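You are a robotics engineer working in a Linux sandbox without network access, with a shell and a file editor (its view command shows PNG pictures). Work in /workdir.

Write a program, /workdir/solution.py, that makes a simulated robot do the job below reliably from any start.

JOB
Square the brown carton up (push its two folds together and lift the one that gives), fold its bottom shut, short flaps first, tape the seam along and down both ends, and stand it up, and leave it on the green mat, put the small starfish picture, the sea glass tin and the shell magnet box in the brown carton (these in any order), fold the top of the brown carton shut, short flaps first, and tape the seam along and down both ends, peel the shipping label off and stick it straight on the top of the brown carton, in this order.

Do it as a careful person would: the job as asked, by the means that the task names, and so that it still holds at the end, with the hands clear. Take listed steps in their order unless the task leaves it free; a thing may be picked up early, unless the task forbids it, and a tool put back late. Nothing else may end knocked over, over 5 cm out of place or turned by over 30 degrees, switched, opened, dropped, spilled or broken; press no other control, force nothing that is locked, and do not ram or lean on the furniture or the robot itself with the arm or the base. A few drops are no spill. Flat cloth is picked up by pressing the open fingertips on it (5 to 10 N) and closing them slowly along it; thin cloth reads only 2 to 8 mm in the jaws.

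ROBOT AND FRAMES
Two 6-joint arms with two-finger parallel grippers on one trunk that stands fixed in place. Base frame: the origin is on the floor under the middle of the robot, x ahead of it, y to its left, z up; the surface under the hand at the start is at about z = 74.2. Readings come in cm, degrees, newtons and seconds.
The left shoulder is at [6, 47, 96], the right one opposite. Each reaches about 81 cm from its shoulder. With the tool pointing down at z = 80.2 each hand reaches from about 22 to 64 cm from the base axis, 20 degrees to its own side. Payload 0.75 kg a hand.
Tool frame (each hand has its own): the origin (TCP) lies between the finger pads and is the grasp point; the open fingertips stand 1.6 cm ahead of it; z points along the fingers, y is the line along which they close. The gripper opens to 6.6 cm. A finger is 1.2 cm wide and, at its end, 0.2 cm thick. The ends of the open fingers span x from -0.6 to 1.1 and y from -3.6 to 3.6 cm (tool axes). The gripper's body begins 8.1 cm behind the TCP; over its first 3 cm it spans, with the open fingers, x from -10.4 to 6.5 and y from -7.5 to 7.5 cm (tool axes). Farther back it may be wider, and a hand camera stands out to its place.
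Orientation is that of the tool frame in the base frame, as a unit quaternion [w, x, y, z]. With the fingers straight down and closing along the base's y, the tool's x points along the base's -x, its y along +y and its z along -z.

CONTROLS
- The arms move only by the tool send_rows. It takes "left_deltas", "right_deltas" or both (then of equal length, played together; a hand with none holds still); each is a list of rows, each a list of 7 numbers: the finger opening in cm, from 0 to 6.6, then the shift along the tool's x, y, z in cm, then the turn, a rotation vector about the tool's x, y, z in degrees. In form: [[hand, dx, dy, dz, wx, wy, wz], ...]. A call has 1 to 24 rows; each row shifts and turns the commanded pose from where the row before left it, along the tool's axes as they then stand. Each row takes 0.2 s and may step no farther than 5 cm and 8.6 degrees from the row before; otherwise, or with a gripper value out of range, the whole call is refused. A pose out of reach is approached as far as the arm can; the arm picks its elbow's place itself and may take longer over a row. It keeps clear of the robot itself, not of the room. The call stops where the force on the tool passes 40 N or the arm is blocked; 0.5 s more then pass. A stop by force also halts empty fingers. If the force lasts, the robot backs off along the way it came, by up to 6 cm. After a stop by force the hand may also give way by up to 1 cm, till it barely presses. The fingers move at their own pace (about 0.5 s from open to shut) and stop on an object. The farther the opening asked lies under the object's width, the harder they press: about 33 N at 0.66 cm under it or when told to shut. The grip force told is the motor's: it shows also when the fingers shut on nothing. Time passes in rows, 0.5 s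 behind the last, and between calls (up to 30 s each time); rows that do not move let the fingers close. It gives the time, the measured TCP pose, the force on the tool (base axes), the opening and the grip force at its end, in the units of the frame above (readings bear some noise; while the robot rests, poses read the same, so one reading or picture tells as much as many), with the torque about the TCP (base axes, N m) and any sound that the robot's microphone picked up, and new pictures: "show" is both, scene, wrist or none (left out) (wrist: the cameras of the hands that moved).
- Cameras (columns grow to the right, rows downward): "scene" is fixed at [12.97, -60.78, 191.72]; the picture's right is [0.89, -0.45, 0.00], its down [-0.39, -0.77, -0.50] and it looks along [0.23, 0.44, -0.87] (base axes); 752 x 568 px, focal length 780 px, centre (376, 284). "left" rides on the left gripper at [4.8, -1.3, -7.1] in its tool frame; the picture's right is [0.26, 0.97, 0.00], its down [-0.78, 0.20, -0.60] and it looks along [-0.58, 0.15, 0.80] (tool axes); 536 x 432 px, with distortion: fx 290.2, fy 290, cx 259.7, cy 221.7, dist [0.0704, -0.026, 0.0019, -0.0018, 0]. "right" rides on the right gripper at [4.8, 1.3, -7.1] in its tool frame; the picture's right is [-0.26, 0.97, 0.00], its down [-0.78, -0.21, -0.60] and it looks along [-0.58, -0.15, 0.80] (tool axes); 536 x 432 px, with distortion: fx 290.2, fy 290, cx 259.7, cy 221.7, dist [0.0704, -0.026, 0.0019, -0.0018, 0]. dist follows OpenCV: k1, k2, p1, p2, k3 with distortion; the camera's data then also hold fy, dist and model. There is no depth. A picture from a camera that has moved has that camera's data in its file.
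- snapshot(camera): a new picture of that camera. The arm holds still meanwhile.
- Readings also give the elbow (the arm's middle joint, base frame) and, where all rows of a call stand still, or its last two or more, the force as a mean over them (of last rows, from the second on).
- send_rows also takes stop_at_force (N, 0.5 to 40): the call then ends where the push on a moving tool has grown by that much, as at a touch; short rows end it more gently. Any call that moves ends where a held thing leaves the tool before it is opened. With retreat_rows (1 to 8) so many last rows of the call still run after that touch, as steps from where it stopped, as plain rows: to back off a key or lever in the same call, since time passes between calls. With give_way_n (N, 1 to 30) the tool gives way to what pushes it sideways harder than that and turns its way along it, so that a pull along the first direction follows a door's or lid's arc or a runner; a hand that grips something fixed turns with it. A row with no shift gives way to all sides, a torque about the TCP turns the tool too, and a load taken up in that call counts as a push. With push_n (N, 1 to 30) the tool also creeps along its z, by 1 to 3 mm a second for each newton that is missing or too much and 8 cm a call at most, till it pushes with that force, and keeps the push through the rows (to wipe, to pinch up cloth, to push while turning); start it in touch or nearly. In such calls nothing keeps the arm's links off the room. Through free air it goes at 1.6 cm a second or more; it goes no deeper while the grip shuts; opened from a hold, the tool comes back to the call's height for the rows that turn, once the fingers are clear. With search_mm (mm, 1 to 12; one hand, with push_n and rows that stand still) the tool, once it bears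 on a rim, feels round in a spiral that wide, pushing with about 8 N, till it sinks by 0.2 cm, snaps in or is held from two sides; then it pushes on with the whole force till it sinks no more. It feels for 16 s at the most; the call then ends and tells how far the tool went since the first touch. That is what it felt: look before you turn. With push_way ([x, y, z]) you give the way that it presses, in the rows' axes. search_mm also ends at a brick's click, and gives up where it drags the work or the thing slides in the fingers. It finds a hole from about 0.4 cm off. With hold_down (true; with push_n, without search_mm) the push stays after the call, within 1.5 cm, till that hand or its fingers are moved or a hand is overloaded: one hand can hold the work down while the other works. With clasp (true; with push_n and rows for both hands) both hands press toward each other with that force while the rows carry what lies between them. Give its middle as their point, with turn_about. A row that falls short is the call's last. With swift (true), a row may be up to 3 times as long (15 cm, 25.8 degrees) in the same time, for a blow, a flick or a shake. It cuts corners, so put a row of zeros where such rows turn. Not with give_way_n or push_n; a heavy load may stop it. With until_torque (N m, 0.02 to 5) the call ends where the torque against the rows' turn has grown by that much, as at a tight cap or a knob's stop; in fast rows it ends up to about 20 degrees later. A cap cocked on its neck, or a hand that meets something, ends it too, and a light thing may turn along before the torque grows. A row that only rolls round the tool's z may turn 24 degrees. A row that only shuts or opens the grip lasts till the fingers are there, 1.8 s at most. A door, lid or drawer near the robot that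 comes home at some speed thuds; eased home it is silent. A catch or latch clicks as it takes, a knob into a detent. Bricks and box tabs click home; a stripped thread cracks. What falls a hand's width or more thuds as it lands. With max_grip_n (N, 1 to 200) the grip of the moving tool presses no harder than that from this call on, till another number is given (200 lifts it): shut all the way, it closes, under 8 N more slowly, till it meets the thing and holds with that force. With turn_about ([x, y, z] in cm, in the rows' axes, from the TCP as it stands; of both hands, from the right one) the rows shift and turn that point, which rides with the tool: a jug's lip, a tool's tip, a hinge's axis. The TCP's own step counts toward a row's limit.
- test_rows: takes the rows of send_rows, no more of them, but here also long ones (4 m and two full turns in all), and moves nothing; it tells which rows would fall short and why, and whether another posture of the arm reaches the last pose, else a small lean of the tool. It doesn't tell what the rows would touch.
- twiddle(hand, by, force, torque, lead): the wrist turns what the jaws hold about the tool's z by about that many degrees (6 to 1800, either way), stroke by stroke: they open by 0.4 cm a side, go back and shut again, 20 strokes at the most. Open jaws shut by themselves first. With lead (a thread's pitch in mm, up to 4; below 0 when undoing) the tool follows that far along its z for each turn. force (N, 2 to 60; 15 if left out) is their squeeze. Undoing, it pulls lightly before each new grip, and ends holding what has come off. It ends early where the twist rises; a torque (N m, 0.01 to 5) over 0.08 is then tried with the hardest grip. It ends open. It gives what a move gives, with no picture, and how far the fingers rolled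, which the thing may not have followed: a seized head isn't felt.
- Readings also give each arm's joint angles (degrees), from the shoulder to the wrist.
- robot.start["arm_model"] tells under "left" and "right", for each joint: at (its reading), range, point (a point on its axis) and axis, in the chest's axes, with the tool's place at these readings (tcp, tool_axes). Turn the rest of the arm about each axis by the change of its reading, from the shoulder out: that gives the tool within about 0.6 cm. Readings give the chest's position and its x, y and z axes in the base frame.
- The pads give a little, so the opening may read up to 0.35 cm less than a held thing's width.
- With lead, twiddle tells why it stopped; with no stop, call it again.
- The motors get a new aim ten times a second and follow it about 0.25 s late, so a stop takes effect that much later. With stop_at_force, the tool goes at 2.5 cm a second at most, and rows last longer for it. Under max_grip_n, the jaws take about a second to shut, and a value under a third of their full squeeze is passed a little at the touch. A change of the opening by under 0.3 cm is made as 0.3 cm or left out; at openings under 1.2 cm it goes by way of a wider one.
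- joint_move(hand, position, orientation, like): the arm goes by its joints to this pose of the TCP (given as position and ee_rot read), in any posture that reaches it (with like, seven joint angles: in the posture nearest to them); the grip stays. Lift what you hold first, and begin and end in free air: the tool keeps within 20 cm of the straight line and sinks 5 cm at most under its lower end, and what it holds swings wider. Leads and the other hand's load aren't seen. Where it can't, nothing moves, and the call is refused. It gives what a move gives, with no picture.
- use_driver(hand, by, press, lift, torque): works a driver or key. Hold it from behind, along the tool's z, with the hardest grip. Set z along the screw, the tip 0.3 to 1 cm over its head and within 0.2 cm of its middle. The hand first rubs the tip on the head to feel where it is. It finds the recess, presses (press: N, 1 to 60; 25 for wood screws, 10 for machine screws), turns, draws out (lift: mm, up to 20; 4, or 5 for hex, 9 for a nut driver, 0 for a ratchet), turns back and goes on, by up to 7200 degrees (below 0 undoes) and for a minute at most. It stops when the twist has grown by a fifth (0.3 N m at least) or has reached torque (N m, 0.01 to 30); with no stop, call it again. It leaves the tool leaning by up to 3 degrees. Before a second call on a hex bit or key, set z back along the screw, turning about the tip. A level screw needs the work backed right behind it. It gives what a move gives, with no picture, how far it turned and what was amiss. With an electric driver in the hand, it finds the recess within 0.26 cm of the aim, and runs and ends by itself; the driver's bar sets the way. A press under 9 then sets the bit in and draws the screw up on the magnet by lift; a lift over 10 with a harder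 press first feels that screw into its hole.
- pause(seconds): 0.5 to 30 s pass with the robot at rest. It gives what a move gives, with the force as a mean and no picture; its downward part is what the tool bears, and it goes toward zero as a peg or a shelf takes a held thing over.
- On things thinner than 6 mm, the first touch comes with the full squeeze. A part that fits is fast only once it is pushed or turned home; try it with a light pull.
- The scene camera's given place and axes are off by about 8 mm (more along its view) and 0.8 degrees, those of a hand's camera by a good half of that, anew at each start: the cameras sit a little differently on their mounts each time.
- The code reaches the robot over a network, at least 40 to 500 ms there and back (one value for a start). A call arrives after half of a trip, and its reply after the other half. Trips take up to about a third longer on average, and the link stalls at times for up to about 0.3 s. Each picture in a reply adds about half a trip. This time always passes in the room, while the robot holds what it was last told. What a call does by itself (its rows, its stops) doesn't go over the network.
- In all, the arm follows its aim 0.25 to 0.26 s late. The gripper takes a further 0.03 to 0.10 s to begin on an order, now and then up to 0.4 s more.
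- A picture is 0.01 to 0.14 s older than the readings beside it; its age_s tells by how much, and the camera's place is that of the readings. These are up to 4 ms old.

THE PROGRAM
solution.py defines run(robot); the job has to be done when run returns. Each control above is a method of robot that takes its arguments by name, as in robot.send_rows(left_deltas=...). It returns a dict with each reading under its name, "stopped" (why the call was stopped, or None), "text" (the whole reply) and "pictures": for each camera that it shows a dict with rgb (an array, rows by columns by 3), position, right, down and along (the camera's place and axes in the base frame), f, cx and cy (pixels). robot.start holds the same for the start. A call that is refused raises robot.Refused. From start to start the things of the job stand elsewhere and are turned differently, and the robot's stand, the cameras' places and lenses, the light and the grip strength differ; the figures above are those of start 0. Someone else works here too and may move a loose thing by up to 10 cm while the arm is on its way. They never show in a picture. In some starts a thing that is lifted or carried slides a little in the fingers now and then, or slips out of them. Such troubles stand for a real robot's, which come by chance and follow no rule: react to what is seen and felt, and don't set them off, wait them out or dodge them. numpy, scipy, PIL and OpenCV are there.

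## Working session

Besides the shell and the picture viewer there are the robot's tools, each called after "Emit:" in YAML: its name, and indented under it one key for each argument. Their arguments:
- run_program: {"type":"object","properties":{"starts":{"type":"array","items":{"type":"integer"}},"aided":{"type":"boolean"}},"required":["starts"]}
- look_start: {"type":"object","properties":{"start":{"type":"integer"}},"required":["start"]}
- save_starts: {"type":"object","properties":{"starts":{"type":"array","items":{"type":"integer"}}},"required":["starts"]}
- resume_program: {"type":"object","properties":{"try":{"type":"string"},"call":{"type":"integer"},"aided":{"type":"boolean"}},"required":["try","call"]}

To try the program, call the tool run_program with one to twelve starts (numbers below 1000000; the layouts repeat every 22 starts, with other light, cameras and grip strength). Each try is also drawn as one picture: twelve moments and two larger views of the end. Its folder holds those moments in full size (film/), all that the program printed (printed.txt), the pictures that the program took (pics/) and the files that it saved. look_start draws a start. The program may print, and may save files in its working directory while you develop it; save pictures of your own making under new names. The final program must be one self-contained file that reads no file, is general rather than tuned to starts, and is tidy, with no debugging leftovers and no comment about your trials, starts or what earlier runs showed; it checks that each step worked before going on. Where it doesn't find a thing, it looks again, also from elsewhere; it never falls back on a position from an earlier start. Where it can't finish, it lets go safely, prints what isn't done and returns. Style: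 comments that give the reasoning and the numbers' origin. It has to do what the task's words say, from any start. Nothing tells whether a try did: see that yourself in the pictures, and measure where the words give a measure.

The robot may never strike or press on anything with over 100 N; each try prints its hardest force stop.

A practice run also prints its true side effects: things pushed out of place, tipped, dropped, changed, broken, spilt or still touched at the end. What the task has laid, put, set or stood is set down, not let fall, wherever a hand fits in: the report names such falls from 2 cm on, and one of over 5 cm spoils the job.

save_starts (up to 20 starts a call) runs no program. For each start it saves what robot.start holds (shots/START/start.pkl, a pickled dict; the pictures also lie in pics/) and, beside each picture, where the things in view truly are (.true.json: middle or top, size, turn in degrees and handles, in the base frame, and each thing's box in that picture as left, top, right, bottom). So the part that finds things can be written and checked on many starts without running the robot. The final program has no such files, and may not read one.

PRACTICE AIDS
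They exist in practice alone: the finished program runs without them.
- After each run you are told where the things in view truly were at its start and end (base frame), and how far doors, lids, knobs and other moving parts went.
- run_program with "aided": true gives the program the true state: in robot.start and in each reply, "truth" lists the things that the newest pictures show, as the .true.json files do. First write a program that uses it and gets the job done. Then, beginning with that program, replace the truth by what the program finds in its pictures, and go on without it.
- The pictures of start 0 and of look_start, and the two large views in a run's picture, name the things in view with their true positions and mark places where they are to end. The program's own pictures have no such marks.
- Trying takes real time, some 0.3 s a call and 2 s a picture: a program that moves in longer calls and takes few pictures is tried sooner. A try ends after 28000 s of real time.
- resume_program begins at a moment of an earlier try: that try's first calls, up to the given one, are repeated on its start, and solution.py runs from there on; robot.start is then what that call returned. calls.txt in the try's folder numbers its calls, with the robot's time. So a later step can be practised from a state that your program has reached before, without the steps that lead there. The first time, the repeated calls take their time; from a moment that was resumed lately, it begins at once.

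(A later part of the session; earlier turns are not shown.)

```bash
cd /workdir; cat dev/harness.py dev/x0.py dev/x2.py; cat dev/mk.sh dev/dry.py dev/lg.sh dev/v.py dev/ed.py dev/mont.py
```

```text
# ======================= DEV HARNESS =======================
import pickle, time, traceback
np.set_printoptions(precision=2, suppress=True, linewidth=200)
def log(*a):
    with open('log.txt','a') as f: print(*a,file=f)
class Spy:
    def __init__(s,robot,n=0):
        s._r=robot; s.start=robot.start; s.Refused=robot.Refused; s.n=n; s.tr={}; s.job=None; s.verbose=True; s.watch=('brown carton',); s.seen(robot.start)
    def seen(s,o):
        s.fresh={t['name'].replace('brown carton ',''):t for t in o.get('truth',[])}; s.tr.update(s.fresh)
    def line(s):
        o=s.fresh
        m=('    ',' '.join(''.join(w[0] for w in n.split()[:2])+':%.0f'%t['now'] for n,t in sorted(o.items()) if 'now' in t and abs(t['now'])>1.5 and n not in('right wall','back wall')),[(n,t['centre'],t['yaw'],t['tilt']) for n,t in o.items() if n in s.watch])
        if m!=s.__dict__.get('last'): log(*m)
        s.last=m
    def __getattr__(s,name):
        def call(**kw):
            o=getattr(s._r,name)(**kw); s.n+=1; s.seen(o)
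            for l in o['text'].split('\n'):
                if l and not l.startswith(('left_','right_','chest','time','left joints','right joints','taken','stopped','stops so far')): log(s.n,'!!',l[:220])
            if name=='send_rows' and not o.get('stopped'):
                with open('jd.txt','a') as f:
                    for a in s.job.arms:
                        if a.name+'_deltas' in kw: print(a.side,*a.follow(a.q,[a.sent])[0][0],*np.delete(o[a.name+'_joint angles'],2),*o[a.name+'_wrist_force'],*o[a.name+'_torque'],file=f)
            if o.get('stopped'): log(s.n,'STOP',o['stopped'][:130])
            if s.verbose and name=='send_rows' and not s.__dict__.get('quiet'):
                out=''
                for a in s.job.arms:
                    if a.name+'_deltas' in kw:
                        p=vec(*o[a.name+'_position']); out+=' %s%s e%s F%s g%.1f'%(a.name[0],np.round(p,1),np.round(p-a.aim[:3,3],1),np.round(o[a.name+'_wrist_force']).astype(int),o[a.name+'_gripper_width'])
                log(s.n,out)
            if s.fresh and s.verbose: s.line()
            return o
        return call
def ckpt(j,name):
    d={k:v for k,v in j.__dict__.items() if k not in('robot','reply')}
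    pickle.dump((j.robot.n,j.robot.tr,flat(d,j)),open('ck_%s.pkl'%name,'wb')); log('== ckpt',name,'call',j.robot.n)
def flat(v,j):
    if isinstance(v,dict): return {k:flat(x,j) for k,x in v.items()}
    if isinstance(v,(list,tuple)): return type(v)(flat(x,j) for x in v)
    if hasattr(v,'__dict__') and type(v).__name__ in globals(): return {'__cls':type(v).__name__,'__id':id(v),**flat(v.__dict__,j)}
    return v
def unflat(v,seen):
    if isinstance(v,dict) and '__cls' in v:
        if v['__id'] not in seen:
            o=seen[v['__id']]=object.__new__(globals()[v['__cls']]); o.__dict__.update({k:unflat(x,seen) for k,x in v.items() if not k.startswith('__')})
        return seen[v['__id']]
    if isinstance(v,dict): return {k:unflat(x,seen) for k,x in v.items()}
    if isinstance(v,(list,tuple)): return type(v)(unflat(x,seen) for x in v)
    return v
def begin(robot,cls,tr=None,name=None):
    spy=Spy(robot); j=cls(spy); spy.job=j
    if tr:
        spy.n,t,d=pickle.load(open('/workdir/runs/%s/ck_%s.pkl'%(tr,name),'rb')); spy.tr={**t,**spy.tr}; j.__dict__.update(unflat(d,{}))
        for a in j.arms: a.__dict__.update({**Arm(a.name).__dict__,**a.__dict__})
    return j
def snap(j,c='scene'): return j.robot.snapshot(camera=c)

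def hush(f):
    def g(s,*a,**k):
        q=s.robot.__dict__.get('quiet'); s.robot.quiet=True
        try: return f(s,*a,**k)
        finally: s.robot.quiet=q
    return g
Mover.travel=hush(Mover.travel); Mover.settle=hush(Mover.settle)
PARK=vec(-60,-15,125,0,55,0)
class Job(Mover):
    boxes=[]
    def obstacles(s): return s.boxes
def square(j):
    L,R=j.arms; tr=j.robot.tr
    c=tr['brown carton']; C=pose([*c['centre'][:2],74.2],rot(Z,c['yaw'])); u,v=C[:3,0],C[:3,1]
    P=lambda *a: place(C,vec(*a))
    Rt=lambda t: axes(-Z*cos(t)+u*sin(t),x=-v)
    tip=lambda a: place(inv(C),place(a.read,TIP))
    j.travel(L,tip_at(P(-12,0,3),Rt(45)),grip=0); j.travel(R,tip_at(P(27.3,0,3),Rt(-45)),grip=0); j.settle(L,R)
    j.go({L:tip_at(P(-11.7,0,-0.3),Rt(45)),R:tip_at(P(27,0,0.5),Rt(-45))},0.5); j.settle(R); log(tip(L),tip(R))
    j.go({L:tip_at(P(-9.8,0,-0.3),Rt(45)),R:tip_at(P(23.5,0,0.6),Rt(-45))},0.4); log(tip(L),tip(R))
    j.go({R:tip_at(P(23.3,0,3),Rt(-45))},0.4,show='scene'); log(tip(L),tip(R))
    arc=lambda a,r: tip_at(P(11+r*cos(a),0,r*sin(a)),Rt(-45))
    j.go({R:[arc(20,13.5),arc(30,14.2)],L:[tip_at(P(-10.6,0,-0.1),Rt(45))]*2},0.7,show='scene')
    j.go({R:[arc(a,14.6) for a in (45,60,75,92)]},0.7,show='scene'); log(tip(L),tip(R))
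    ckpt(j,'square')
    Lp=lambda be: tip_at(P(11-21.9*cos(be),0,21.9*sin(be)+0.3),Rt(45+be/4)); Rp=lambda be: tip_at(P(10.7,0,15),Rt(-45-be/4))
    bs=(6,12,20,28,36,42); j.go({L:[Lp(b) for b in bs],R:[Rp(b) for b in bs]},0.7,show='scene')
    bs=(30,15,5,0); j.go({L:[Lp(b) for b in bs],R:[Rp(b) for b in bs]},0.7,show='scene')
    j.go({R:shifted(R.aim,u*4+Z*0.3)},0.6); j.go({R:shifted(R.aim,u*6+Z*4),L:shifted(L.aim,-u*4+Z*6)},1.5,show='scene')
    ckpt(j,'over')
def flip(j,W=(40,-8),hd=145):
    L,R=j.arms; tr=j.robot.tr
    c=tr['brown carton']; C=pose([*c['centre'][:2],74.2],rot(Z,c['yaw'])); u,v=C[:3,0],C[:3,1]
    bw=place(inv(C),tr['back wall']['centre']); P=lambda *a: place(C,vec(*a))
    j.boxes=[(C@pose([2.6,0,7.4]),vec(13.8,12.2,7.5))]; j.travel(R,PARK)
    Rg=max([axes(rot(Z,-30)@v,y=s*Z) for s in (1,-1)],key=lambda R:R[:,0]@u)
    G=pose(P(bw[0]-3,-10.3,bw[2]),Rg)
    mid=pose(P(bw[0]/2,0,7.7),C[:3,:3]); H=inv(mid)@G
    end=pose([*W,74.2+12.1],rot(Z,hd-180)@rot(X,-90))
    path=[shifted(blend(mid,end,t),Z*h)@H for t,h in ((0,7),(0.2,11),(0.4,11),(0.6,10),(0.8,8),(1,5))]
    j.travel(L,shifted(G,-v*5),then=[G]+path,grip=4); j.settle(L)
    j.go({L:G},1); j.set_grip(0,L,show='scene')
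    j.go({L:path[:2]},2,5,show='scene'); j.go({L:path[2:]},2,5,show='scene'); j.settle(L)
    j.go({L:shifted(end,-Z*0.2)@H},0.6,show='scene'); j.set_grip(4,L); j.go({L:L.aim@pose([0,0,-6])},show='scene')
    j.boxes=[(end,vec(13.8,12.2,7.5))]; j.travel(L,PARK); snap(j); ckpt(j,'flip')
def upright(j,th=None):
    tr=j.robot.tr; c=tr['brown carton']; th=th or tr['left wall']['now']
    u=rot(Z,c['yaw'])@X; w=np.cross(Z,u); d=u*cos(th)+w*sin(th); n=u*sin(th)-w*cos(th)
    return vec(*c['centre'])+7.6*d+Z*4.8,u,w,d,n
def insist(j,arms,gain=0.8,n=2,lim=8,**kw):
    for _ in range(n):
        for a in arms: a.trim=np.clip(a.trim+gain*(a.q-a.q_read),-lim,lim)
        j.play({a:[a.q]*2 for a in arms},**kw)
RO=vec(14.15,-5.1,0); DOWN=np.diag([-1.,1,-1])
def gunpose(p,t,phi):
    R=np.column_stack([-Z,-t,np.cross(Z,t)])@rot(Z,-phi)
    return pose(p-R@RO,R)
def pickgun(j,x=-3.5,al=10):
    R=j.right; g=j.robot.tr['blue tape gun']; G=j.G0=pose(g['centre'],rot(Z,g['yaw']))
    j.H=pose([x,-1.7,-0.3],rot(Y,-al)@DOWN@rot(Z,180))
    M=G@j.H; j.travel(R,shifted(M,Z*8),then=[M],grip=4.5); j.settle(R); j.go({R:shifted(M,Z*3)},1); j.settle(R); j.go({R:M},0.7); j.settle(R)
    j.set_grip(0,R,max_grip_n=200,show='both'); log(j.robot.tr['blue tape gun'])
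GUNBALLS=np.array([(3.9,0.8,0,6.3),(14.15,-5.1,0,2.8),(10,-3,0,3.5),(-8,-1.7,0,2),(-11,-1.7,0,2),(-14,-1.7,0,2)])
def gunload(j): j.right.load=np.column_stack([place(inv(j.H),GUNBALLS[:,:3]),GUNBALLS[:,3]]); j.right.point=place(inv(j.H),RO); j.right.weight=4; j.right.balance=place(inv(j.H),vec(2,-0.5,0))
def guntruth(j):
    g=j.robot.tr['blue tape gun']; R=j.right; G=R.read@inv(j.H)
    c=vec(*g['centre']); a=G[:3,:3]@vec(9.38,1.66,0); b=c-g['handles'][0]
    ax=np.cross(unit(a),unit(b)); Rm=rot(ax,np.degrees(np.arcsin(norm(ax))))@G[:3,:3]
    return pose(c,Rm)
def gs(j,c='scene'):
    snap(j,c); G=guntruth(j); O,u,w,d,n=upright(j); C=pose(O,axes(Z,x=u)); g=inv(C)@G
    log('     roller',place(g,RO),'phi %.0f'%heading((-g[2,0],-g[0,0])),'slip',rot_log((inv(j.right.read@inv(j.H))@G)[:3,:3]).round(0),'' if 'blue tape gun' in j.robot.fresh else 'STALE')
    for k,t in j.robot.fresh.items():
        if 'tape' in k and k!='blue tape gun': log(t)
def look(arm,eye,target,up=Z):
    s=arm.side; Cm=pose((4.8,-1.3*s,-7.1),axes(vec(-0.58,0.15*s,0.8),x=vec(0.26*s,0.97,0)))
    best=[]
    for r in range(0,360,30):
        M=pose(eye,axes(target-eye,y=-up)@rot(Z,r))@inv(Cm); q,m=arm.posture([M])
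        best.append((min(m,8)*100-np.abs((q-arm.q)*SWEEP).sum(),r,M))
    return max(best,key=lambda b:b[0])[2]
def run(robot):
    j=begin(robot,Job,'021_start7','flip'); L,R=j.arms
    O,u,w,d,n=upright(j)
    def P(arm,a,n=u,r=5.3,up=0):
        s=arm.side; h=O-s*u*11-Z*0.4; m=n*s; ww=np.cross(Z,n)
        t=np.interp(a,(0,60,135),(3,8,18)); side=-s*np.interp(a,(0,90),(20,10))
        z=-Z*cos(t)+m*sin(t)+ww*sin(side)
        back=np.interp(a,(0,45,70,90),(0,-0.5,0.3,0.5))
        return tip_at(h+(Z*cos(a)+m*sin(a))*r+(Z*sin(a)-m*cos(a))*back+Z*up,axes(z,x=s*ww))
    for arm in j.arms: j.travel(arm,P(arm,0,n,up=4),then=[P(arm,a) for a in (0,45,90,135)],grip=4)
    j.settle(L,R); j.go({a:P(a,0,n) for a in j.arms},1); j.set_grip(0,L,R,max_grip_n=10); snap(j)
    j.go({a:P(a,0,rot(Z,2)@u) for a in j.arms},1,2,show='both')
    for a in (12,25,40,55,70,90,110,125,140):
        j.go({arm:[P(arm,a-7),P(arm,a)] for arm in j.arms},0.7,show='both' if a in(25,55,90,140) else 'none')
    j.go({arm:[P(arm,a) for a in (110,90,60,30)] for arm in j.arms},1,show='both')
    j.travel(R,PARK); j.travel(L,PARK); snap(j); ckpt(j,'short')
#!/bin/bash
cd /workdir; cat src/a_geom.py src/b_arm.py dev/harness.py dev/x0.py "$@" > solution.py; python3 -m py_compile solution.py
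import runpy,pickle,sys,os,numpy as np
os.chdir('/workdir/tmp'); open('log.txt','w')
S=runpy.run_path('/workdir/solution.py'); g=S['run'].__globals__
class Fake:
    Refused=KeyError
    def __init__(s): 
        s.start=pickle.load(open('/workdir/shots/7/start.pkl','rb')); import json
        s.start['truth']=[] if len(sys.argv)<2 else json.load(open('/workdir/shots/7/pics/000_scene.true.json'))['things']
    def __getattr__(s,n):
        def f(**k):
            o=dict(s.start); o['text']=''; o['truth']=[]
            for a in J[0].arms:
                M=a.aim; x,y,z,w=g['Rotation'].from_matrix(M[:3,:3]).as_quat()
                o[a.name+'_position']=M[:3,3]; o[a.name+'_ee_rot']=[w,x,y,z]; o[a.name+'_joint angles']=np.insert(a.q,2,0); o[a.name+'_gripper_width']=a.grip
            return o
        return f
J=[]; b=g['begin']
def begin(*a,**k): J.append(b(*a,**k)); return J[0]
g['begin']=begin
try: S['run'](Fake()); print('dry ok')
except Exception:
    import traceback; print(''.join(traceback.format_exc().splitlines(True)[3:])[-900:])
#!/bin/bash
# compact log of the latest run (or given)
D=${1:-$(ls -d runs/*/ | tail -1)}
sed "s/\[('brown carton', /C/; s/('blue tape gun', /G/; s/'//g; s/: /:/g; s/, /,/g; s/  */ /g; s/\[ /[/g" $D/log.txt | cut -c1-${W:-170}
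import sys,json,pickle,glob,time,os
os.chdir('/workdir')
for f in sorted(glob.glob('src/[a-e]_*.py')): exec(compile(open(f).read(),f,'exec'))
np.set_printoptions(precision=2, suppress=True, linewidth=200)
def pic(f):
    f=f.replace('.png',''); d=json.load(open(f+'.json')); d['rgb']=cv2.imread(f+'.png')[:,:,::-1].copy(); return d
def things(s): return {t['name']:t for t in json.load(open(f'shots/{s}/pics/000_scene.true.json'))['things']}
def overlay(v,parts,col=(255,0,255)):
    im=v.rgb.copy(); p=v.paint(parts); e=cv2.morphologyEx(p,cv2.MORPH_GRADIENT,np.ones((2,2)))>0; im[e]=col; return im
def mont(ims,cols,sc=1,out='tmp/m.png'):
    ims=[cv2.resize(i,None,fx=sc,fy=sc,interpolation=cv2.INTER_AREA if sc<1 else cv2.INTER_CUBIC) for i in ims]; h=max(i.shape[0] for i in ims); w=max(i.shape[1] for i in ims)
    M=np.zeros((h*((len(ims)+cols-1)//cols),w*cols,3),'u1')
    for k,i in enumerate(ims): M[k//cols*h:k//cols*h+i.shape[0],k%cols*w:k%cols*w+i.shape[1]]=i
    cv2.imwrite(out,M[:,:,::-1])
def flat_truth(T):
    t=T['brown carton inside']; R=rot(Z,t['yaw']); c=vec(*t['top'])+R@vec(7.5,4.24,0); return Carton('lying',c[0],c[1],t['yaw'],2)
def edit(f,*pairs):
    s=open(f).read()
    for a,b in pairs:
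        assert s.count(a)==1,(f,a,s.count(a)); s=s.replace(a,b)
    open(f,'w').write(s)
import sys,numpy as np
from PIL import Image,ImageDraw
# mont.py out cols scale files...
out,cols,sc=sys.argv[1],int(sys.argv[2]),float(sys.argv[3])
ims=[]
for f in sys.argv[4:]:
    crop=None
    if '@' in f: f,c=f.split('@'); crop=tuple(int(v) for v in c.split(','))
    im=Image.open(f).convert('RGB')
    if crop: im=im.crop(crop)
    im=im.resize((int(im.width*sc),int(im.height*sc)),Image.BICUBIC); ImageDraw.Draw(im).text((3,3),f.split('/')[-1],fill=(255,255,0)); ims.append(im)
w=max(i.width for i in ims); h=max(i.height for i in ims)
M=Image.new('RGB',(w*cols,h*((len(ims)+cols-1)//cols)))
for k,i in enumerate(ims): M.paste(i,(k%cols*w,k//cols*h))
M.save(out)
```

```bash
cd /workdir; ls runs; for r in 029 030 033 035 038 039; do d=$(ls -d runs/${r}* | head -1); echo "=== $d"; ls $d; awk '/^def run/{p=1} p' $d/solution.py; done
```

```text
002_start1
003_start0
004_start7
005_start7
006_start7
007_start7
008_start7
009_start7
010_start7
011_start7
012_start7
013_start7
014_start7
015_start7
016_start7
017_start7
018_start7
019_start7
020_start0
020_start7
021_start7
022_start7
023_start7
024_start7
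025_start7
026_start7
027_start7
028_start7
029_start7
030_start7
031_start7
032_start7
033_start7
034_start7
035_start7
036_start7
037_start7
038_start7
039_start7
040_start10
040_start12
040_start13
040_start14
040_start2
040_start7
041_start19
041_start2
041_start9
042_start19
042_start2
042_start9
=== runs/029_start7
calls.txt
ck_short.pkl
film
film.png
jd.txt
log.txt
pics
printed.txt
solution.py
def run(robot):
    j=begin(robot,Job); L,R=j.arms
    for a in j.arms: a.grip=0; j.anchor(a)
    O,u,w,d,n=upright(j); j.O,j.u,j.w=O,u,w
    def P(arm,a,r=4.5,up=0):
        s=arm.side; h=O-s*u*11-Z*0.4-s*w*2.3; m=u*s
        t=12; side=-s*22
        z=-Z*cos(t)+m*sin(t)+w*sin(side)
        return tip_at(h+(Z*cos(a)+m*sin(a))*r+(Z*sin(a)-m*cos(a))*0.3+Z*up,axes(z,x=s*w))
    j.go({arm:[P(arm,50),P(arm,70),P(arm,90)] for arm in j.arms},0.7,show='scene')
    for a in (100,115,130,140,150):
        j.go({arm:[P(arm,a)] for arm in j.arms},0.5); insist(j,j.arms,n=1,show='both' if a==150 else 'scene')
    for a in j.arms: a.trim*=0
    j.go({arm:[P(arm,a) for a in (130,110,90,60,30)] for arm in j.arms},1,show='scene')
    j.go({a:shifted(a.aim,Z*7-a.side*u*3) for a in j.arms},show='scene')
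    j.boxes=[(pose(O-Z*4.8,axes(Z,x=u)),vec(11.5,8,12.3))]
    ckpt(j,'short')
=== runs/030_start7
calls.txt
ck_long.pkl
ck_prelong.pkl
ck_released.pkl
film
film.png
jd.txt
log.txt
pics
printed.txt
solution.py
def run(robot):
    j=begin(robot,Job,'029_start7','short'); L,R=j.arms; j.robot.n=74
    O,u,w,d,n=upright(j); j.O,j.u,j.w=O,u,w
    def P(arm,a,r=5.5,back=0.5,up=0):
        s=arm.side; m=-w*s; h=O-m*7.5
        t=np.interp(a,(0,90),(45,40))
        z=-Z*cos(t)+(rot(Z,60 if s>0 else 0)@m)*sin(t)
        return tip_at(h+(Z*cos(a)+m*sin(a))*r+(Z*sin(a)-m*cos(a))*back+Z*up,axes(z,x=Z*(-1 if s>0 else 1)))
    j.travel(R,PARK)
    for arm in j.arms: j.travel(arm,P(arm,0,back=3),then=[P(arm,a) for a in (0,45,90)],grip=0)
    j.settle(L,R); snap(j); ckpt(j,'prelong')
    for a in (0,10,20,30,45,60,75,90):
        j.go({arm:[P(arm,a)] for arm in j.arms},0.5,show='scene')
    ckpt(j,'long')
    j.go({arm:[P(arm,a) for a in (70,50,30,10)] for arm in j.arms},1,show='scene')
    ckpt(j,'released')
=== runs/033_start7
calls.txt
ck_gripped.pkl
ck_held.pkl
ck_ready.pkl
film
film.png
jd.txt
log.txt
pics
printed.txt
solution.py
def run(robot):
    j=begin(robot,Job,'030_start7','long'); L,R=j.arms
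    O,u,w,d,n=upright(j); j.O,j.u,j.w=O,u,w
    Rh=axes(-Z*cos(45)+u*sin(45),x=-Z)
    P=lambda a,b,c: tip_at(O+u*a+w*b+Z*c,Rh)
    C=pose(O,axes(Z,x=u)); tip=lambda: place(inv(C),place(L.read,TIP))
    j.press({R:-Z*7})
    j.go({L:shifted(L.aim,Z*9+w*3)},1.5,show='scene')
    O,u,w,d,n=upright(j); C=pose(O,axes(Z,x=u))
    L.grip=6.6; j.go({L:P(-7.5,1.2,8)},2); j.settle(L); j.go({L:P(-7.5,1.2,3)},0.7,show='both'); log(tip())
    j.go({L:[P(-7.5,0.3,1.5),P(-7.5,0,0.6)]},0.4,push={L:-Z*20},show='both'); log(tip())
    j.go({R:shifted(R.aim,Z*5-w*4)},1.5,push={R:Z*0},show='scene'); log(tip())
    j.boxes=[(pose(O-Z*8.5,axes(Z,x=u)),vec(11.5,8,9.5)),(pose((78.7,-18.6,87.3),rot(Z,-94)),vec(21,8,14))]
    ckpt(j,'held')
    j.travel(R,PARK); snap(j)
    pickgun(j); gunload(j); ckpt(j,'gripped')
    j.go({R:shifted(R.aim,Z*20)},1.5,show='scene')
    O,u,w,d,n=upright(j); j.O,j.u,j.w=O,u,w; C=pose(O,axes(Z,x=u))
    goal=gunpose(O+u*15+Z*3,-u,10)@j.H
    path=[gunpose(O+u*12.5-Z*5,-u,60)@j.H,gunpose(O+u*12+Z*1.5,-u,10)@j.H,gunpose(O-u*11+Z*1.5,-u,-20)@j.H,gunpose(O-u*12.5-Z*5,-u,-70)@j.H]
    j.travel(R,goal,then=path); j.settle(R); snap(j); log(R.q,R.q_read)
    log(inv(R.read@inv(j.H))@guntruth(j), place(inv(C),place(guntruth(j),RO)))
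    ckpt(j,'ready')
=== runs/035_start7
calls.txt
ck_free.pkl
ck_half.pkl
film
film.png
jd.txt
log.txt
pics
printed.txt
solution.py
def run(robot):
    j=begin(robot,Job,'033_start7','ready'); L,R=j.arms
    O,u,w=j.O,j.u,j.w
    j.H=inv(guntruth(j))@R.read; gunload(j); R.trim*=0
    G=lambda a,c,phi: gunpose(O+u*a+Z*c,-u,phi)@j.H
    j.go({R:G(14,-5,55)},1.5,5); j.settle(R); gs(j)
    j.go({R:G(12.4,-5,55)},0.4,push={R:-u*4}); gs(j)
    j.go({R:G(12.4,-2.5,55)},0.4,push={R:-u*4+Z*2}); gs(j)
    j.go({R:G(12.4,2.5,45)},0.5,push={R:Z*3}); gs(j)
    j.go({R:G(11,2.5,0)},0.4,4,push={R:Z*1-u*2}); gs(j)
    j.go({R:G(9,1.5,-15)},0.4,4,push={R:-Z*6-u*2}); gs(j)
    j.go({R:G(5,1.5,-15)},0.5,4); gs(j)
    j.go({R:G(1,1.5,-15)},0.5,4,show='both'); gs(j)
    ckpt(j,'half')
    j.go({L:shifted(L.aim,Z*6-u*6)},1,push={L:Z*0}); gs(j)
    j.go({L:look(L,O+w*14+Z*18-u*10,O)},3,show='wrist')
    ckpt(j,'free')
=== runs/038_start7
calls.txt
ck_cut.pkl
ck_down.pkl
ck_edge.pkl
film
film.png
jd.txt
log.txt
pics
printed.txt
solution.py
def run(robot):
    j=begin(robot,Job,'035_start7','free'); L,R=j.arms
    O,u,w=j.O,j.u,j.w
    O2,u,w,d,n=upright(j); O=O2*vec(1,1,0)+O*Z
    Rh=axes(-Z*cos(45)+unit(u-w)*sin(45),x=-Z)
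    j.go({L:shifted(L.aim,w*5+Z*3)})
    j.travel(L,tip_at(O+w*5.5+Z*4,Rh),grip=0); j.settle(L)
    j.go({L:tip_at(O+w*5.5+Z*0.5,Rh)},0.7); j.press({L:-Z*14})
    G=lambda a,c,phi: gunpose(O+u*a+Z*c,-u,phi)@j.H
    def g(): gs(j)
    R.trim*=0
    j.go({R:G(-5,1.4,-15)},0.5,4,push={R:-Z*6}); gs(j)
    j.go({R:G(-10,1.4,-30)},0.5,4); gs(j); ckpt(j,'edge')
    j.go({R:G(-12.8,0.8,-45)},0.4,4,push={R:-Z*3}); g()
    j.go({R:G(-12.4,-1,-60)},0.4,4,push={R:u*4}); g()
    j.go({R:G(-12.4,-6,-60)},0.4,4); g(); ckpt(j,'down')
    for phi in (-50,-43,-36,-29,-22):
        j.go({R:G(-12.4,-6,phi)},0.4,3); g()
    j.go({R:G(-17,-3,-22)},0.5,3,push={R:Z*0}); g()
    j.go({R:shifted(R.aim,Z*12),L:shifted(L.aim,Z*8+w*5)},push={L:Z*0}); ckpt(j,'cut')
    j.go({R:shifted(R.aim,vec(5,-28,0))}); snap(j)
    j.travel(L,look(L,O+w*8+Z*6-u*27,O-u*11-Z*3),grip=6.6); snap(j,'left')
=== runs/039_start7
calls.txt
ck_cut.pkl
ck_down.pkl
film
film.png
jd.txt
log.txt
pics
printed.txt
solution.py
def run(robot):
    j=begin(robot,Job,'038_start7','edge'); L,R=j.arms
    O,u,w=j.O,j.u,j.w
    O2,u,w,d,n=upright(j); O=O2*vec(1,1,0)+O*Z
    G=lambda a,c,phi: gunpose(O+u*a+Z*c,-u,phi)@j.H
    def g(): gs(j)
    j.go({R:G(-13.8,-0.5,-65)},0.4,4,push={R:Z*0}); g()
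    a=-13.8+j.feel(R,u,4); log('wall',a); g()
    j.go({R:G(a,-6,-65)},0.4,4,push={R:u*5}); g(); ckpt(j,'down')
    for phi in (-50,-43,-36,-29,-22):
        j.go({R:G(a,-6,phi)},0.4,3); g()
    j.go({R:G(a-3,-6,-22)},0.5,3,push={R:Z*0}); g()
    j.go({R:G(a-6,-6,-22)},0.5,3); g()
    j.go({R:G(a-9,-5,-22)},0.5,3); g()
    j.go({R:G(a-12,-4,-22)},0.5,3); g()
    j.go({R:shifted(R.aim,Z*12),L:shifted(L.aim,Z*8+w*5)},push={L:Z*0}); ckpt(j,'cut')
    j.go({R:shifted(R.aim,vec(10,-18,0))}); snap(j)
    j.travel(L,look(L,O+w*8+Z*6-u*27,O-u*11-Z*3),grip=6.6); snap(j,'left')
```

View /workdir/start0/pics/000_scene.png

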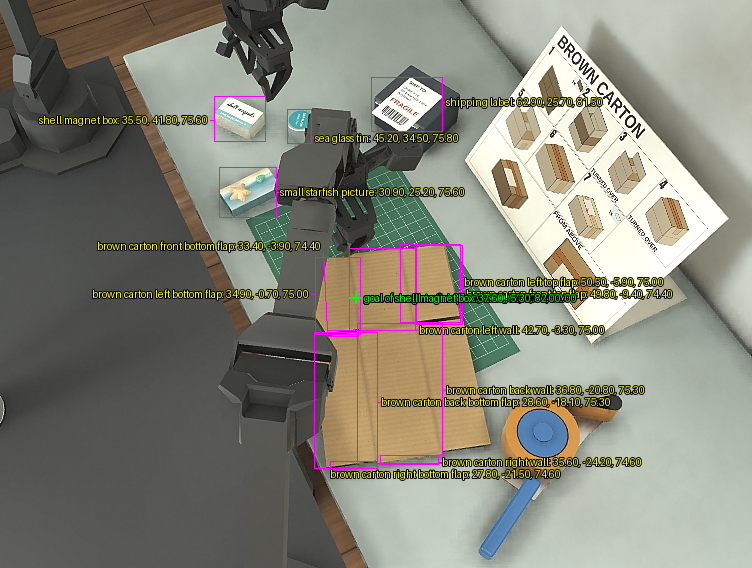

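View /workdir/runs/039_start7/film.png

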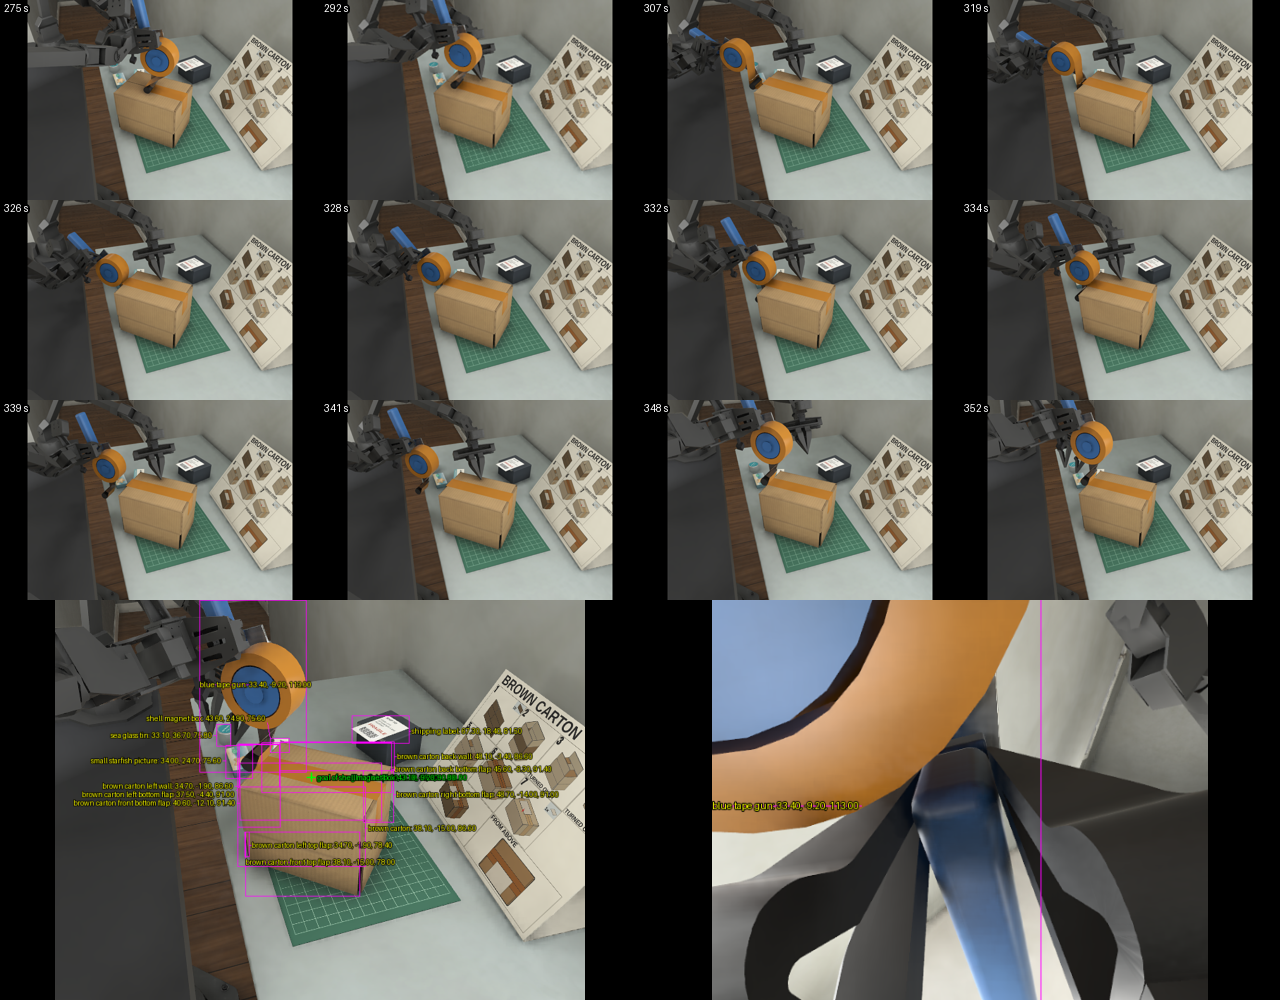

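```bash
cd /workdir; cat runs/039_start7/printed.txt | head -30; python3 - <<'E'
import json
for t in json.load(open('shots/7/pics/000_scene.true.json'))['things']: print(t)
E
ls tmp | head -50
```

```text
{'name': 'brown carton', 'centre': [47.6, -3.5, 74.4], 'size': [22.0, 9.6, 0.4], 'yaw': -98.0, 'tilt': 0, 'foot_top_z': [74.2, 74.5]}
{'name': 'green mat', 'top': [47.8, -6.5, 74.2], 'size': [44.0, 30.0], 'yaw': -90.0}
{'name': 'small starfish picture', 'centre': [34.0, 24.7, 75.6], 'size': [10.0, 5.2, 3.2], 'yaw': -88.0, 'tilt': 0, 'foot_top_z': [74.0, 77.2], 'box': [242, 206, 285, 253]}
{'name': 'brown carton inside', 'top': [43.4, -2.9, 82.0], 'size': [20.8, 13.8], 'yaw': -98.0}
{'name': 'sea glass tin', 'centre': [33.1, 36.7, 75.8], 'size': [5.4, 5.4, 3.6], 'yaw': 51.0, 'tilt': 0, 'foot_top_z': [74.0, 77.6], 'box': [229, 176, 261, 207]}
{'name': 'shell magnet box', 'centre': [43.6, 24.9, 75.6], 'size': [8.0, 5.0, 3.2], 'yaw': -105.0, 'tilt': 0, 'foot_top_z': [74.0, 77.2], 'box': [301, 196, 332, 237]}
{'name': 'shipping label', 'centre': [67.3, 18.4, 81.5], 'size': [7.6, 11.4, 0.0], 'yaw': -74.0, 'tilt': 0, 'foot_top_z': [81.4, 81.6], 'box': [421, 164, 502, 203]}
{'name': 'brown carton left bottom flap', 'centre': [39.9, 1.1, 75.0], 'handles': [[36.6, -0.8, 75.1]], 'moves': 'turns', 'axis': [-0.14, -0.99, 0.03], 'pivot': [43.7, 0.6, 75.0], 'now': 0.0, 'shut_open': [90.0, 0.0], 'box': [301, 276, 365, 344]}
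{'name': 'brown carton back bottom flap', 'centre': [37.0, -17.1, 75.3], 'handles': [[33.5, -20.3, 75.3]], 'moves': 'turns', 'axis': [-0.14, -0.99, 0.0], 'pivot': [40.7, -17.7, 75.3], 'now': 0.0, 'shut_open': [90.0, 0.0], 'box': [307, 339, 391, 480]}
{'name': 'brown carton front bottom flap', 'centre': [39.0, -2.3, 74.4], 'handles': [[36.6, 1.7, 74.4]], 'moves': 'turns', 'axis': [0.14, 0.99, 0.0], 'pivot': [42.8, -2.8, 74.4], 'now': 0.0, 'shut_open': [90.0, 0.0], 'box': [299, 283, 361, 381]}
{'name': 'brown carton right bottom flap', 'centre': [36.9, -20.7, 74.6], 'handles': [[34.2, -17.9, 74.6]], 'moves': 'turns', 'axis': [0.14, 0.99, -0.03], 'pivot': [40.6, -21.2, 74.6], 'now': -0.0, 'shut_open': [90.0, 0.0], 'box': [328, 470, 391, 482]}
{'name': 'brown carton left wall', 'centre': [48.1, 0.0, 75.0], 'moves': 'turns', 'axis': [-0.99, 0.14, 0.0], 'pivot': [47.0, -7.4, 75.1], 'now': 2.0, 'shut_open': [90.0, 0.0], 'box': [349, 269, 428, 337]}
{'name': 'brown carton back wall', 'centre': [45.5, -18.3, 75.3], 'moves': 'turns', 'axis': [-0.99, 0.14, 0.0], 'pivot': [44.0, -29.2, 75.1], 'now': 178.0, 'shut_open': [90.0, 0.0], 'box': [361, 329, 477, 473]}
{'name': 'brown carton right wall', 'centre': [45.0, -21.8, 74.6], 'moves': 'turns', 'axis': [-0.99, 0.14, 0.0], 'pivot': [46.1, -14.4, 74.5], 'now': 2.0, 'shut_open': [90.0, 0.0], 'box': [394, 461, 473, 474]}
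{'name': 'brown carton left top flap', 'centre': [56.2, -1.1, 75.0], 'handles': [[59.2, -1.5, 75.0]], 'moves': 'turns', 'axis': [0.14, 0.99, -0.03], 'pivot': [52.4, -0.6, 75.0], 'now': 0.0, 'shut_open': [90.0, 0.0], 'box': [407, 264, 480, 329]}
{'name': 'label feeder', 'centre': [69.8, 19.1, 77.7], 'size': [12.0, 11.8, 7.5], 'yaw': -74.0, 'tilt': 0, 'foot_top_z': [74.0, 81.5], 'box': [427, 157, 522, 239]}
a.png
b.png
cal.pkl
cal.py
cal2.py
ck_short.pkl
col.py
grid.py
jd.txt
log.txt
m.png
m2.png
prof.py
rec.pkl
sheet.py
sheet0.png
sheet12.png
sheet18.png
sheet6.png
t.py
t1.py
t2.py
t3.py
top.py
```

```bash
cd /workdir; for f in tmp/t1.py tmp/t2.py tmp/t3.py tmp/cal2.py dev/x5.py dev/x4.py; do echo "## $f"; cat $f; done; python3 - <<'E'
import json,numpy as np
for s in range(20):
    T={t['name']:t for t in json.load(open(f'shots/{s}/pics/000_scene.true.json'))['things']}
    c=json.load(open(f'shots/{s}/pics/000_scene.json'))
    g=lambda n,k='centre':(T[n][k][:2],T[n].get('yaw')) if n in T else None
    print(s,np.round(c['position']).astype(int),'mat',g('green mat','top'),'in',g('brown carton inside','top'),'gun',g('blue tape gun'),'lab',g('shipping label'))
E
```

```text
## tmp/t1.py
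exec(open('/workdir/dev/v.py').read())
ims=[]
for s in (7,10,12,14,2):
    rec,tr=pickle.load(open(f'runs/040_start{s}/rec.pkl','rb')); T=things(s); C=flat_truth(T); mat=pose(T['green mat']['top'])
    parts=[mat_part(mat)]+[(np.vstack([c for c,_ in C.parts()]),2)]
    for tag,name,p,read,q,lean in rec:
        if tag not in('mat',): continue
        v=View(p); v.clear*=cv2.erode(np.float32((v.light>75)|(v.green>0.5)|(v.card>0.5)&(v.light>50)),np.ones((5,5)))
        v.green=cv2.morphologyEx(v.green,cv2.MORPH_CLOSE,np.ones((9,9)))
        D=lambda p: read@pose(p[:3],rot_exp(p[3:]))@inv(read)
        t0=time.time()
        P,ag=v.match([v.green,v.card],lambda p:[(place(inv(D(p)),c),n) for c,n in parts],np.zeros(6),[1,1,1,4,4,4],(16,8,4,2))
        v.pose=D(P)@v.pose; ims.append(overlay(v,parts))
        print(s,name[0],'dpos(base)',read[:3,:3]@P[:3],'tool',P[:3],'drot(base)',(read[:3,:3]@P[3:]).round(1),'tool',P[3:].round(1),'%.2f %.1fs'%(ag,time.time()-t0),q.round())
mont(ims[::2][:24],6,0.45)
## tmp/t2.py
exec(open('/workdir/dev/v.py').read())
D=pickle.load(open('tmp/cal.pkl','rb'))
for s in (2,9,19):
    rec,tr=pickle.load(open(f'runs/042_start{s}/rec.pkl','rb')); true=pose(tr['green mat']['top']); mat=true@level_pose(1.8,-1.5,0.8)
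    m=true[:3,3]; C=Carton('lying',m[0],m[1]-3,-93,2); arms=[Arm('left'),Arm('right')]; S=[]; ims=[]; c=place(mat@inv(true),vec(C.x,C.y,0)); Cn=C.but(x=c[0]+0.2,y=c[1]-0.2,turn=-92.2); t0=time.time()
    for (tag,name,p,read,q,lean),d in zip(rec,[x for x in D if x[0]==s]):
        if tag!='mat': continue
        a=arms[name=='right']; v=View(p); tv=View(p); tv.pose=d[6]@inv(read)@v.pose; cover=tv.paint(C.parts())>0
        p['rgb']=p['rgb'].copy(); v.rgb[cover]=(180,140,100); v.green[cover]=0; v.card[cover]=1; v.pose=a.fk(q)@a.mount; a.q_read=q; v.hide(a.shape()[:2]); ims.append(overlay(v,[(c,1) for c in a.shape()[:2]]))
        g=read_grid(v,mat,Cn)
        if g: S.append((a,q,*g))
    print(s,'usable',[sum(x[0] is a for x in S) for a in arms],time.time()-t0)
    for k in (0,1):
        sub=[x for a in arms for x in [y for y in S if y[0] is a][k*5:k*5+5]]; t0=time.time()
        M,kept=calibrate(arms,sub,mat); out=''
        for a in arms:
            e=np.array([((true@inv(M)@a.fk(d[3]+a.zero)@a.mount@inv(a.camera))-d[6])[:3,3] for d in D if d[0]==s and d[1]==a.name]); e=norm(e,axis=1); out+=' err med %.2f 90%% %.2f'%(np.median(e),np.percentile(e,90))+' zero %s cam %s'%(a.zero.round(1),(a.mount-a.camera)[:3,3].round(1))
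        print('  kept',len(kept),len(sub),(M-true)[:2,3],out,'%.1fs'%(time.time()-t0))
mont(ims[:2]+ims[-2:],4,0.6)
## tmp/t3.py
exec(open('/workdir/dev/v.py').read())
ims=[]
for s in (7,10,12,14,2):
    rec,tr=pickle.load(open(f'runs/040_start{s}/rec.pkl','rb')); row=[]
    for n in ('small starfish picture','shell magnet box','sea glass tin'):
        r=[r for r in rec if r[0]==n][-1]; v=View(r[2]); t=tr[n]; M=level_pose(*t['centre'][:2],t['yaw'],t['foot_top_z'][1]-(0.7 if 'star' in n else 0))
        g=np.stack(np.meshgrid(np.arange(-7,7,0.1),np.arange(5,-5,-0.1),[0.]),-1)[:,:,0]; P=place(M,g)
        ims+=[v.sample(v.rgb,P),np.dstack([v.sample(v.card,P),v.sample(v.green,P),v.sample(v.teal,P)]).__mul__(255).astype('u1')]
mont(ims,6,1.6,'tmp/a.png')
mont([pic(sorted(glob.glob(f'runs/040_start{s}/pics/*scene.png'))[1])['rgb'] for s in (10,12,13,14)],4,0.45,'tmp/b.png')
a,b=cv2.imread('tmp/a.png'),cv2.imread('tmp/b.png'); cv2.imwrite('tmp/m.png',np.vstack([a,b[:,:a.shape[1]]]))
## tmp/cal2.py
exec(open('/workdir/tmp/cal.py').read().split("for label,idx")[0])
for s in (2,9,19):
    for name in ('left','right'):
        a=Arm(name); d=[x for x in D if x[0]==s and x[1]==name and x[2]=='mat']
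        e=np.array([(r[5]-a.fk(r[3]))[:3,3] for r in d]); print(s,name[0],'read-fk',e.mean(0),e.std(0),end=' | ')
        for idx in ([0,1,2,3,4,12,13,14,15,16,17,18,19,20],[0,1,2,3,4,12,13,14,15,16,17,18,19,20,21,22]):
            def full(x): p=np.zeros(24); p[idx]=x; return p
            def res(x):
                p=full(x); o=[]
                for r in d:
                    M=model(a,r[3],p,0); o+=[*(r[6]-M)[:3,3],*rot_log(r[6][:3,:3]@M[:3,:3].T)*0.3]
                return o
            f=least_squares(res,np.zeros(len(idx)),loss='cauchy',f_scale=0.2); r=np.reshape(f.fun,(-1,6)); p=full(f.x)
            print('pos %.2f max %.2f rot %.2f'%(np.median(norm(r[:,:3],axis=1)),norm(r[:,:3],axis=1).max(),np.median(norm(r[:,3:],axis=1))/0.3),'base',p[18:21].round(1),end=' ')
        print()
import pprint; st=pickle.load(open('shots/2/start.pkl','rb')); print([(k,str(v)[:300]) for k,v in st['arm_model'].items()][:1]); print({k:v for k,v in st.items() if 'chest' in k})
for s in (0,2,9,19):
    p=pickle.load(open(f'shots/{s}/start.pkl','rb'))
    for n in('left','right'):
        a=Arm(n); a.take_reading(p); c=p['pictures'][n]; C=inv(a.read)@View(c).pose; print(s,n,C[:3,3],rot_log(C[:3,:3]),[c[k] for k in('f','fy','cx','cy')])
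## dev/x5.py
def run(robot):
    j=begin(robot,Job); L,R=j.arms; j.robot.verbose=False
    for a in j.arms: j.anchor(a)
    j.boxes=[(pose((85,-10,90)),vec(19,28,14)),(pose((60,30,74)),vec(20,12,8))]
    j.travel(R,PARK); j.travel(L,PARK); snap(j)
    tr=j.robot.tr; m=vec(*tr['green mat']['top']); rec=[]
    t=tr['inside']; c=vec(*t['top'])+rot(Z,t['yaw'])@vec(7.5,4.24,0); c[2]=75.2
    D=axes(-Z,x=-X); j.travel(R,tip_at(c+Z*3,D),grip=0,then=[tip_at(vec(36,-48,75),D)]); j.go({R:tip_at(c,D)},push={R:-Z*8}); j.go({R:tip_at(vec(36,-48,75.2),D)},1.5); j.go({R:shifted(R.aim,Z*12)},push={R:Z*0}); R.grip=6.6; j.travel(R,PARK); snap(j)
    def shot(a,tag):
        o=j.robot.snapshot(camera=a.name); rec.append((tag,a.name,o['pictures'][a.name],a.read.copy(),a.q_read.copy(),a.lean.copy()))
    rng=np.random.default_rng(1)
    for a in (L,R):
        s=a.side; n=0
        Cm=pose((4.8,-1.3*s,-7.1),axes(vec(-0.58,0.15*s,0.8),x=vec(0.26*s,0.97,0)))
        while n<22:
            p=m+vec(rng.uniform(-16,10),rng.uniform(-22,22),rng.uniform(9,22)); t=rng.uniform(0,65); h=rng.uniform(0,360)
            Rm=axes(-Z*cos(t)+rot(Z,h)@X*sin(t),x=rot(Z,rng.uniform(0,360))@X); M=pose(p,Rm); C=M@Cm
            look=C[:3,:3]@vec(0,-0.25,1)
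            if look[2]>-0.7: continue
            hit=C[:3,3]+look*(74.2-C[2,3])/look[2]-m
            if abs(hit[0])>7 or abs(hit[1])>13: continue
            qs=a.ik(M)[0]; q=qs[n%2]
            if a.follow(q,[M])[1]<6 or a.clearance(q,j.boxes,j.other(a))[0]<3: continue
            n+=1
            try:
                j.travel(a,q); shot(a,'mat')
                if n%4==0:
                    a.trim*=0; j.play({a:[q+2*a.lean,q+2*a.lean,q+2*a.lean,q,q]}); shot(a,'rev')
            except Trouble as e: log(p,e)
        j.travel(a,PARK)
    pickle.dump((rec,tr),open('rec.pkl','wb'))
## dev/x4.py
def run(robot):
    j=begin(robot,Job,'038_start7','edge'); L,R=j.arms
    O,u,w=j.O,j.u,j.w
    O2,u,w,d,n=upright(j); O=O2*vec(1,1,0)+O*Z
    G=lambda a,c,phi: gunpose(O+u*a+Z*c,-u,phi)@j.H
    def g(): gs(j)
    j.go({R:G(-13.8,-0.5,-65)},0.4,4,push={R:Z*0}); g()
    a=-13.8+j.feel(R,u,4); log('wall',a); g()
    j.go({R:G(a,-6,-65)},0.4,4,push={R:u*5}); g(); ckpt(j,'down')
    for phi in (-50,-43,-36,-29,-22):
        j.go({R:G(a,-6,phi)},0.4,3); g()
    j.go({R:G(a-3,-6,-22)},0.5,3,push={R:Z*0}); g()
    j.go({R:G(a-6,-6,-22)},0.5,3); g()
    j.go({R:G(a-9,-5,-22)},0.5,3); g()
    j.go({R:G(a-12,-4,-22)},0.5,3); g()
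    j.go({R:shifted(R.aim,Z*12),L:shifted(L.aim,Z*8+w*5)},push={L:Z*0}); ckpt(j,'cut')
    j.go({R:shifted(R.aim,vec(10,-18,0))}); snap(j)
    j.travel(L,look(L,O+w*8+Z*6-u*27,O-u*11-Z*3),grip=6.6); snap(j,'left')
0 [ 13 -61 192] mat ([42.8, -1.5], -90.0) in ([37.6, -5.3], -109.0) gun None lab ([62.9, 25.7], -67.0)
1 [  4 -66 182] mat ([42.8, -1.5], -90.0) in ([42.4, -3.4], -98.0) gun None lab ([64.7, 28.0], -97.0)
2 [ 20 -57 149] mat ([42.8, -1.5], -90.0) in ([40.2, 8.0], -109.0) gun None lab ([58.6, 28.8], -95.0)
3 [ 32 -50 155] mat ([42.8, -1.5], -90.0) in ([42.3, -1.4], -112.0) gun None lab ([67.1, 25.9], -105.0)
4 [ 26 -40 157] mat ([42.8, -1.5], -90.0) in ([43.7, 7.1], -98.0) gun None lab ([51.8, 29.3], -79.0)
5 [-25  88 223] mat ([42.8, -1.5], -90.0) in ([39.1, -3.6], -95.0) gun None lab ([58.1, 28.3], -101.0)
6 [ 13  84 187] mat ([42.8, -1.5], -90.0) in ([34.2, -1.9], -108.0) gun None lab ([60.0, 28.3], -117.0)
7 [ 24 -71 137] mat ([47.8, -6.5], -90.0) in ([43.4, -2.9], -98.0) gun None lab ([67.3, 18.4], -74.0)
8 [ 25 -48 158] mat ([42.8, -1.5], -90.0) in ([39.3, -1.5], -115.0) gun None lab ([66.0, 25.1], -74.0)
9 [ 17 -51 166] mat ([37.8, -1.5], -90.0) in ([34.9, 6.1], -100.0) gun None lab ([48.2, 29.4], -91.0)
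10 [-27  82 223] mat ([47.8, -6.5], -90.0) in ([43.0, -0.9], -96.0) gun None lab ([60.0, 26.4], -97.0)
11 [ 29 -56 158] mat ([47.8, -6.5], -90.0) in ([42.0, -2.6], -84.0) gun None lab ([62.7, 25.6], -68.0)
12 [ 14  72 144] mat ([47.8, -6.5], -90.0) in ([45.0, -4.3], -92.0) gun None lab ([66.1, 23.4], -88.0)
13 [-35  94 217] mat ([37.8, -1.5], -90.0) in ([34.3, 2.8], -83.0) gun None lab ([54.4, 30.7], -97.0)
14 [ 36 -71 136] mat ([42.8, -1.5], -90.0) in ([35.6, -3.1], -93.0) gun None lab ([58.2, 28.5], -95.0)
15 [ -3  59 185] mat ([47.8, -6.5], -90.0) in ([40.1, -4.0], -108.0) gun None lab ([58.0, 25.9], -56.0)
16 [ 13  68 139] mat ([47.8, -6.5], -90.0) in ([42.0, 0.3], -100.0) gun None lab ([58.3, 25.9], -86.0)
17 [ 10 -71 184] mat ([47.8, -6.5], -90.0) in ([41.8, 0.4], -97.0) gun None lab ([69.1, 20.8], -96.0)
18 [ 22 -43 159] mat ([42.8, -1.5], -90.0) in ([44.1, 4.7], -104.0) gun None lab ([56.5, 29.3], -113.0)
19 [ 22 -60 148] mat ([42.8, -1.5], -90.0) in ([42.5, 7.7], -113.0) gun None lab ([58.1, 30.9], -81.0)
```

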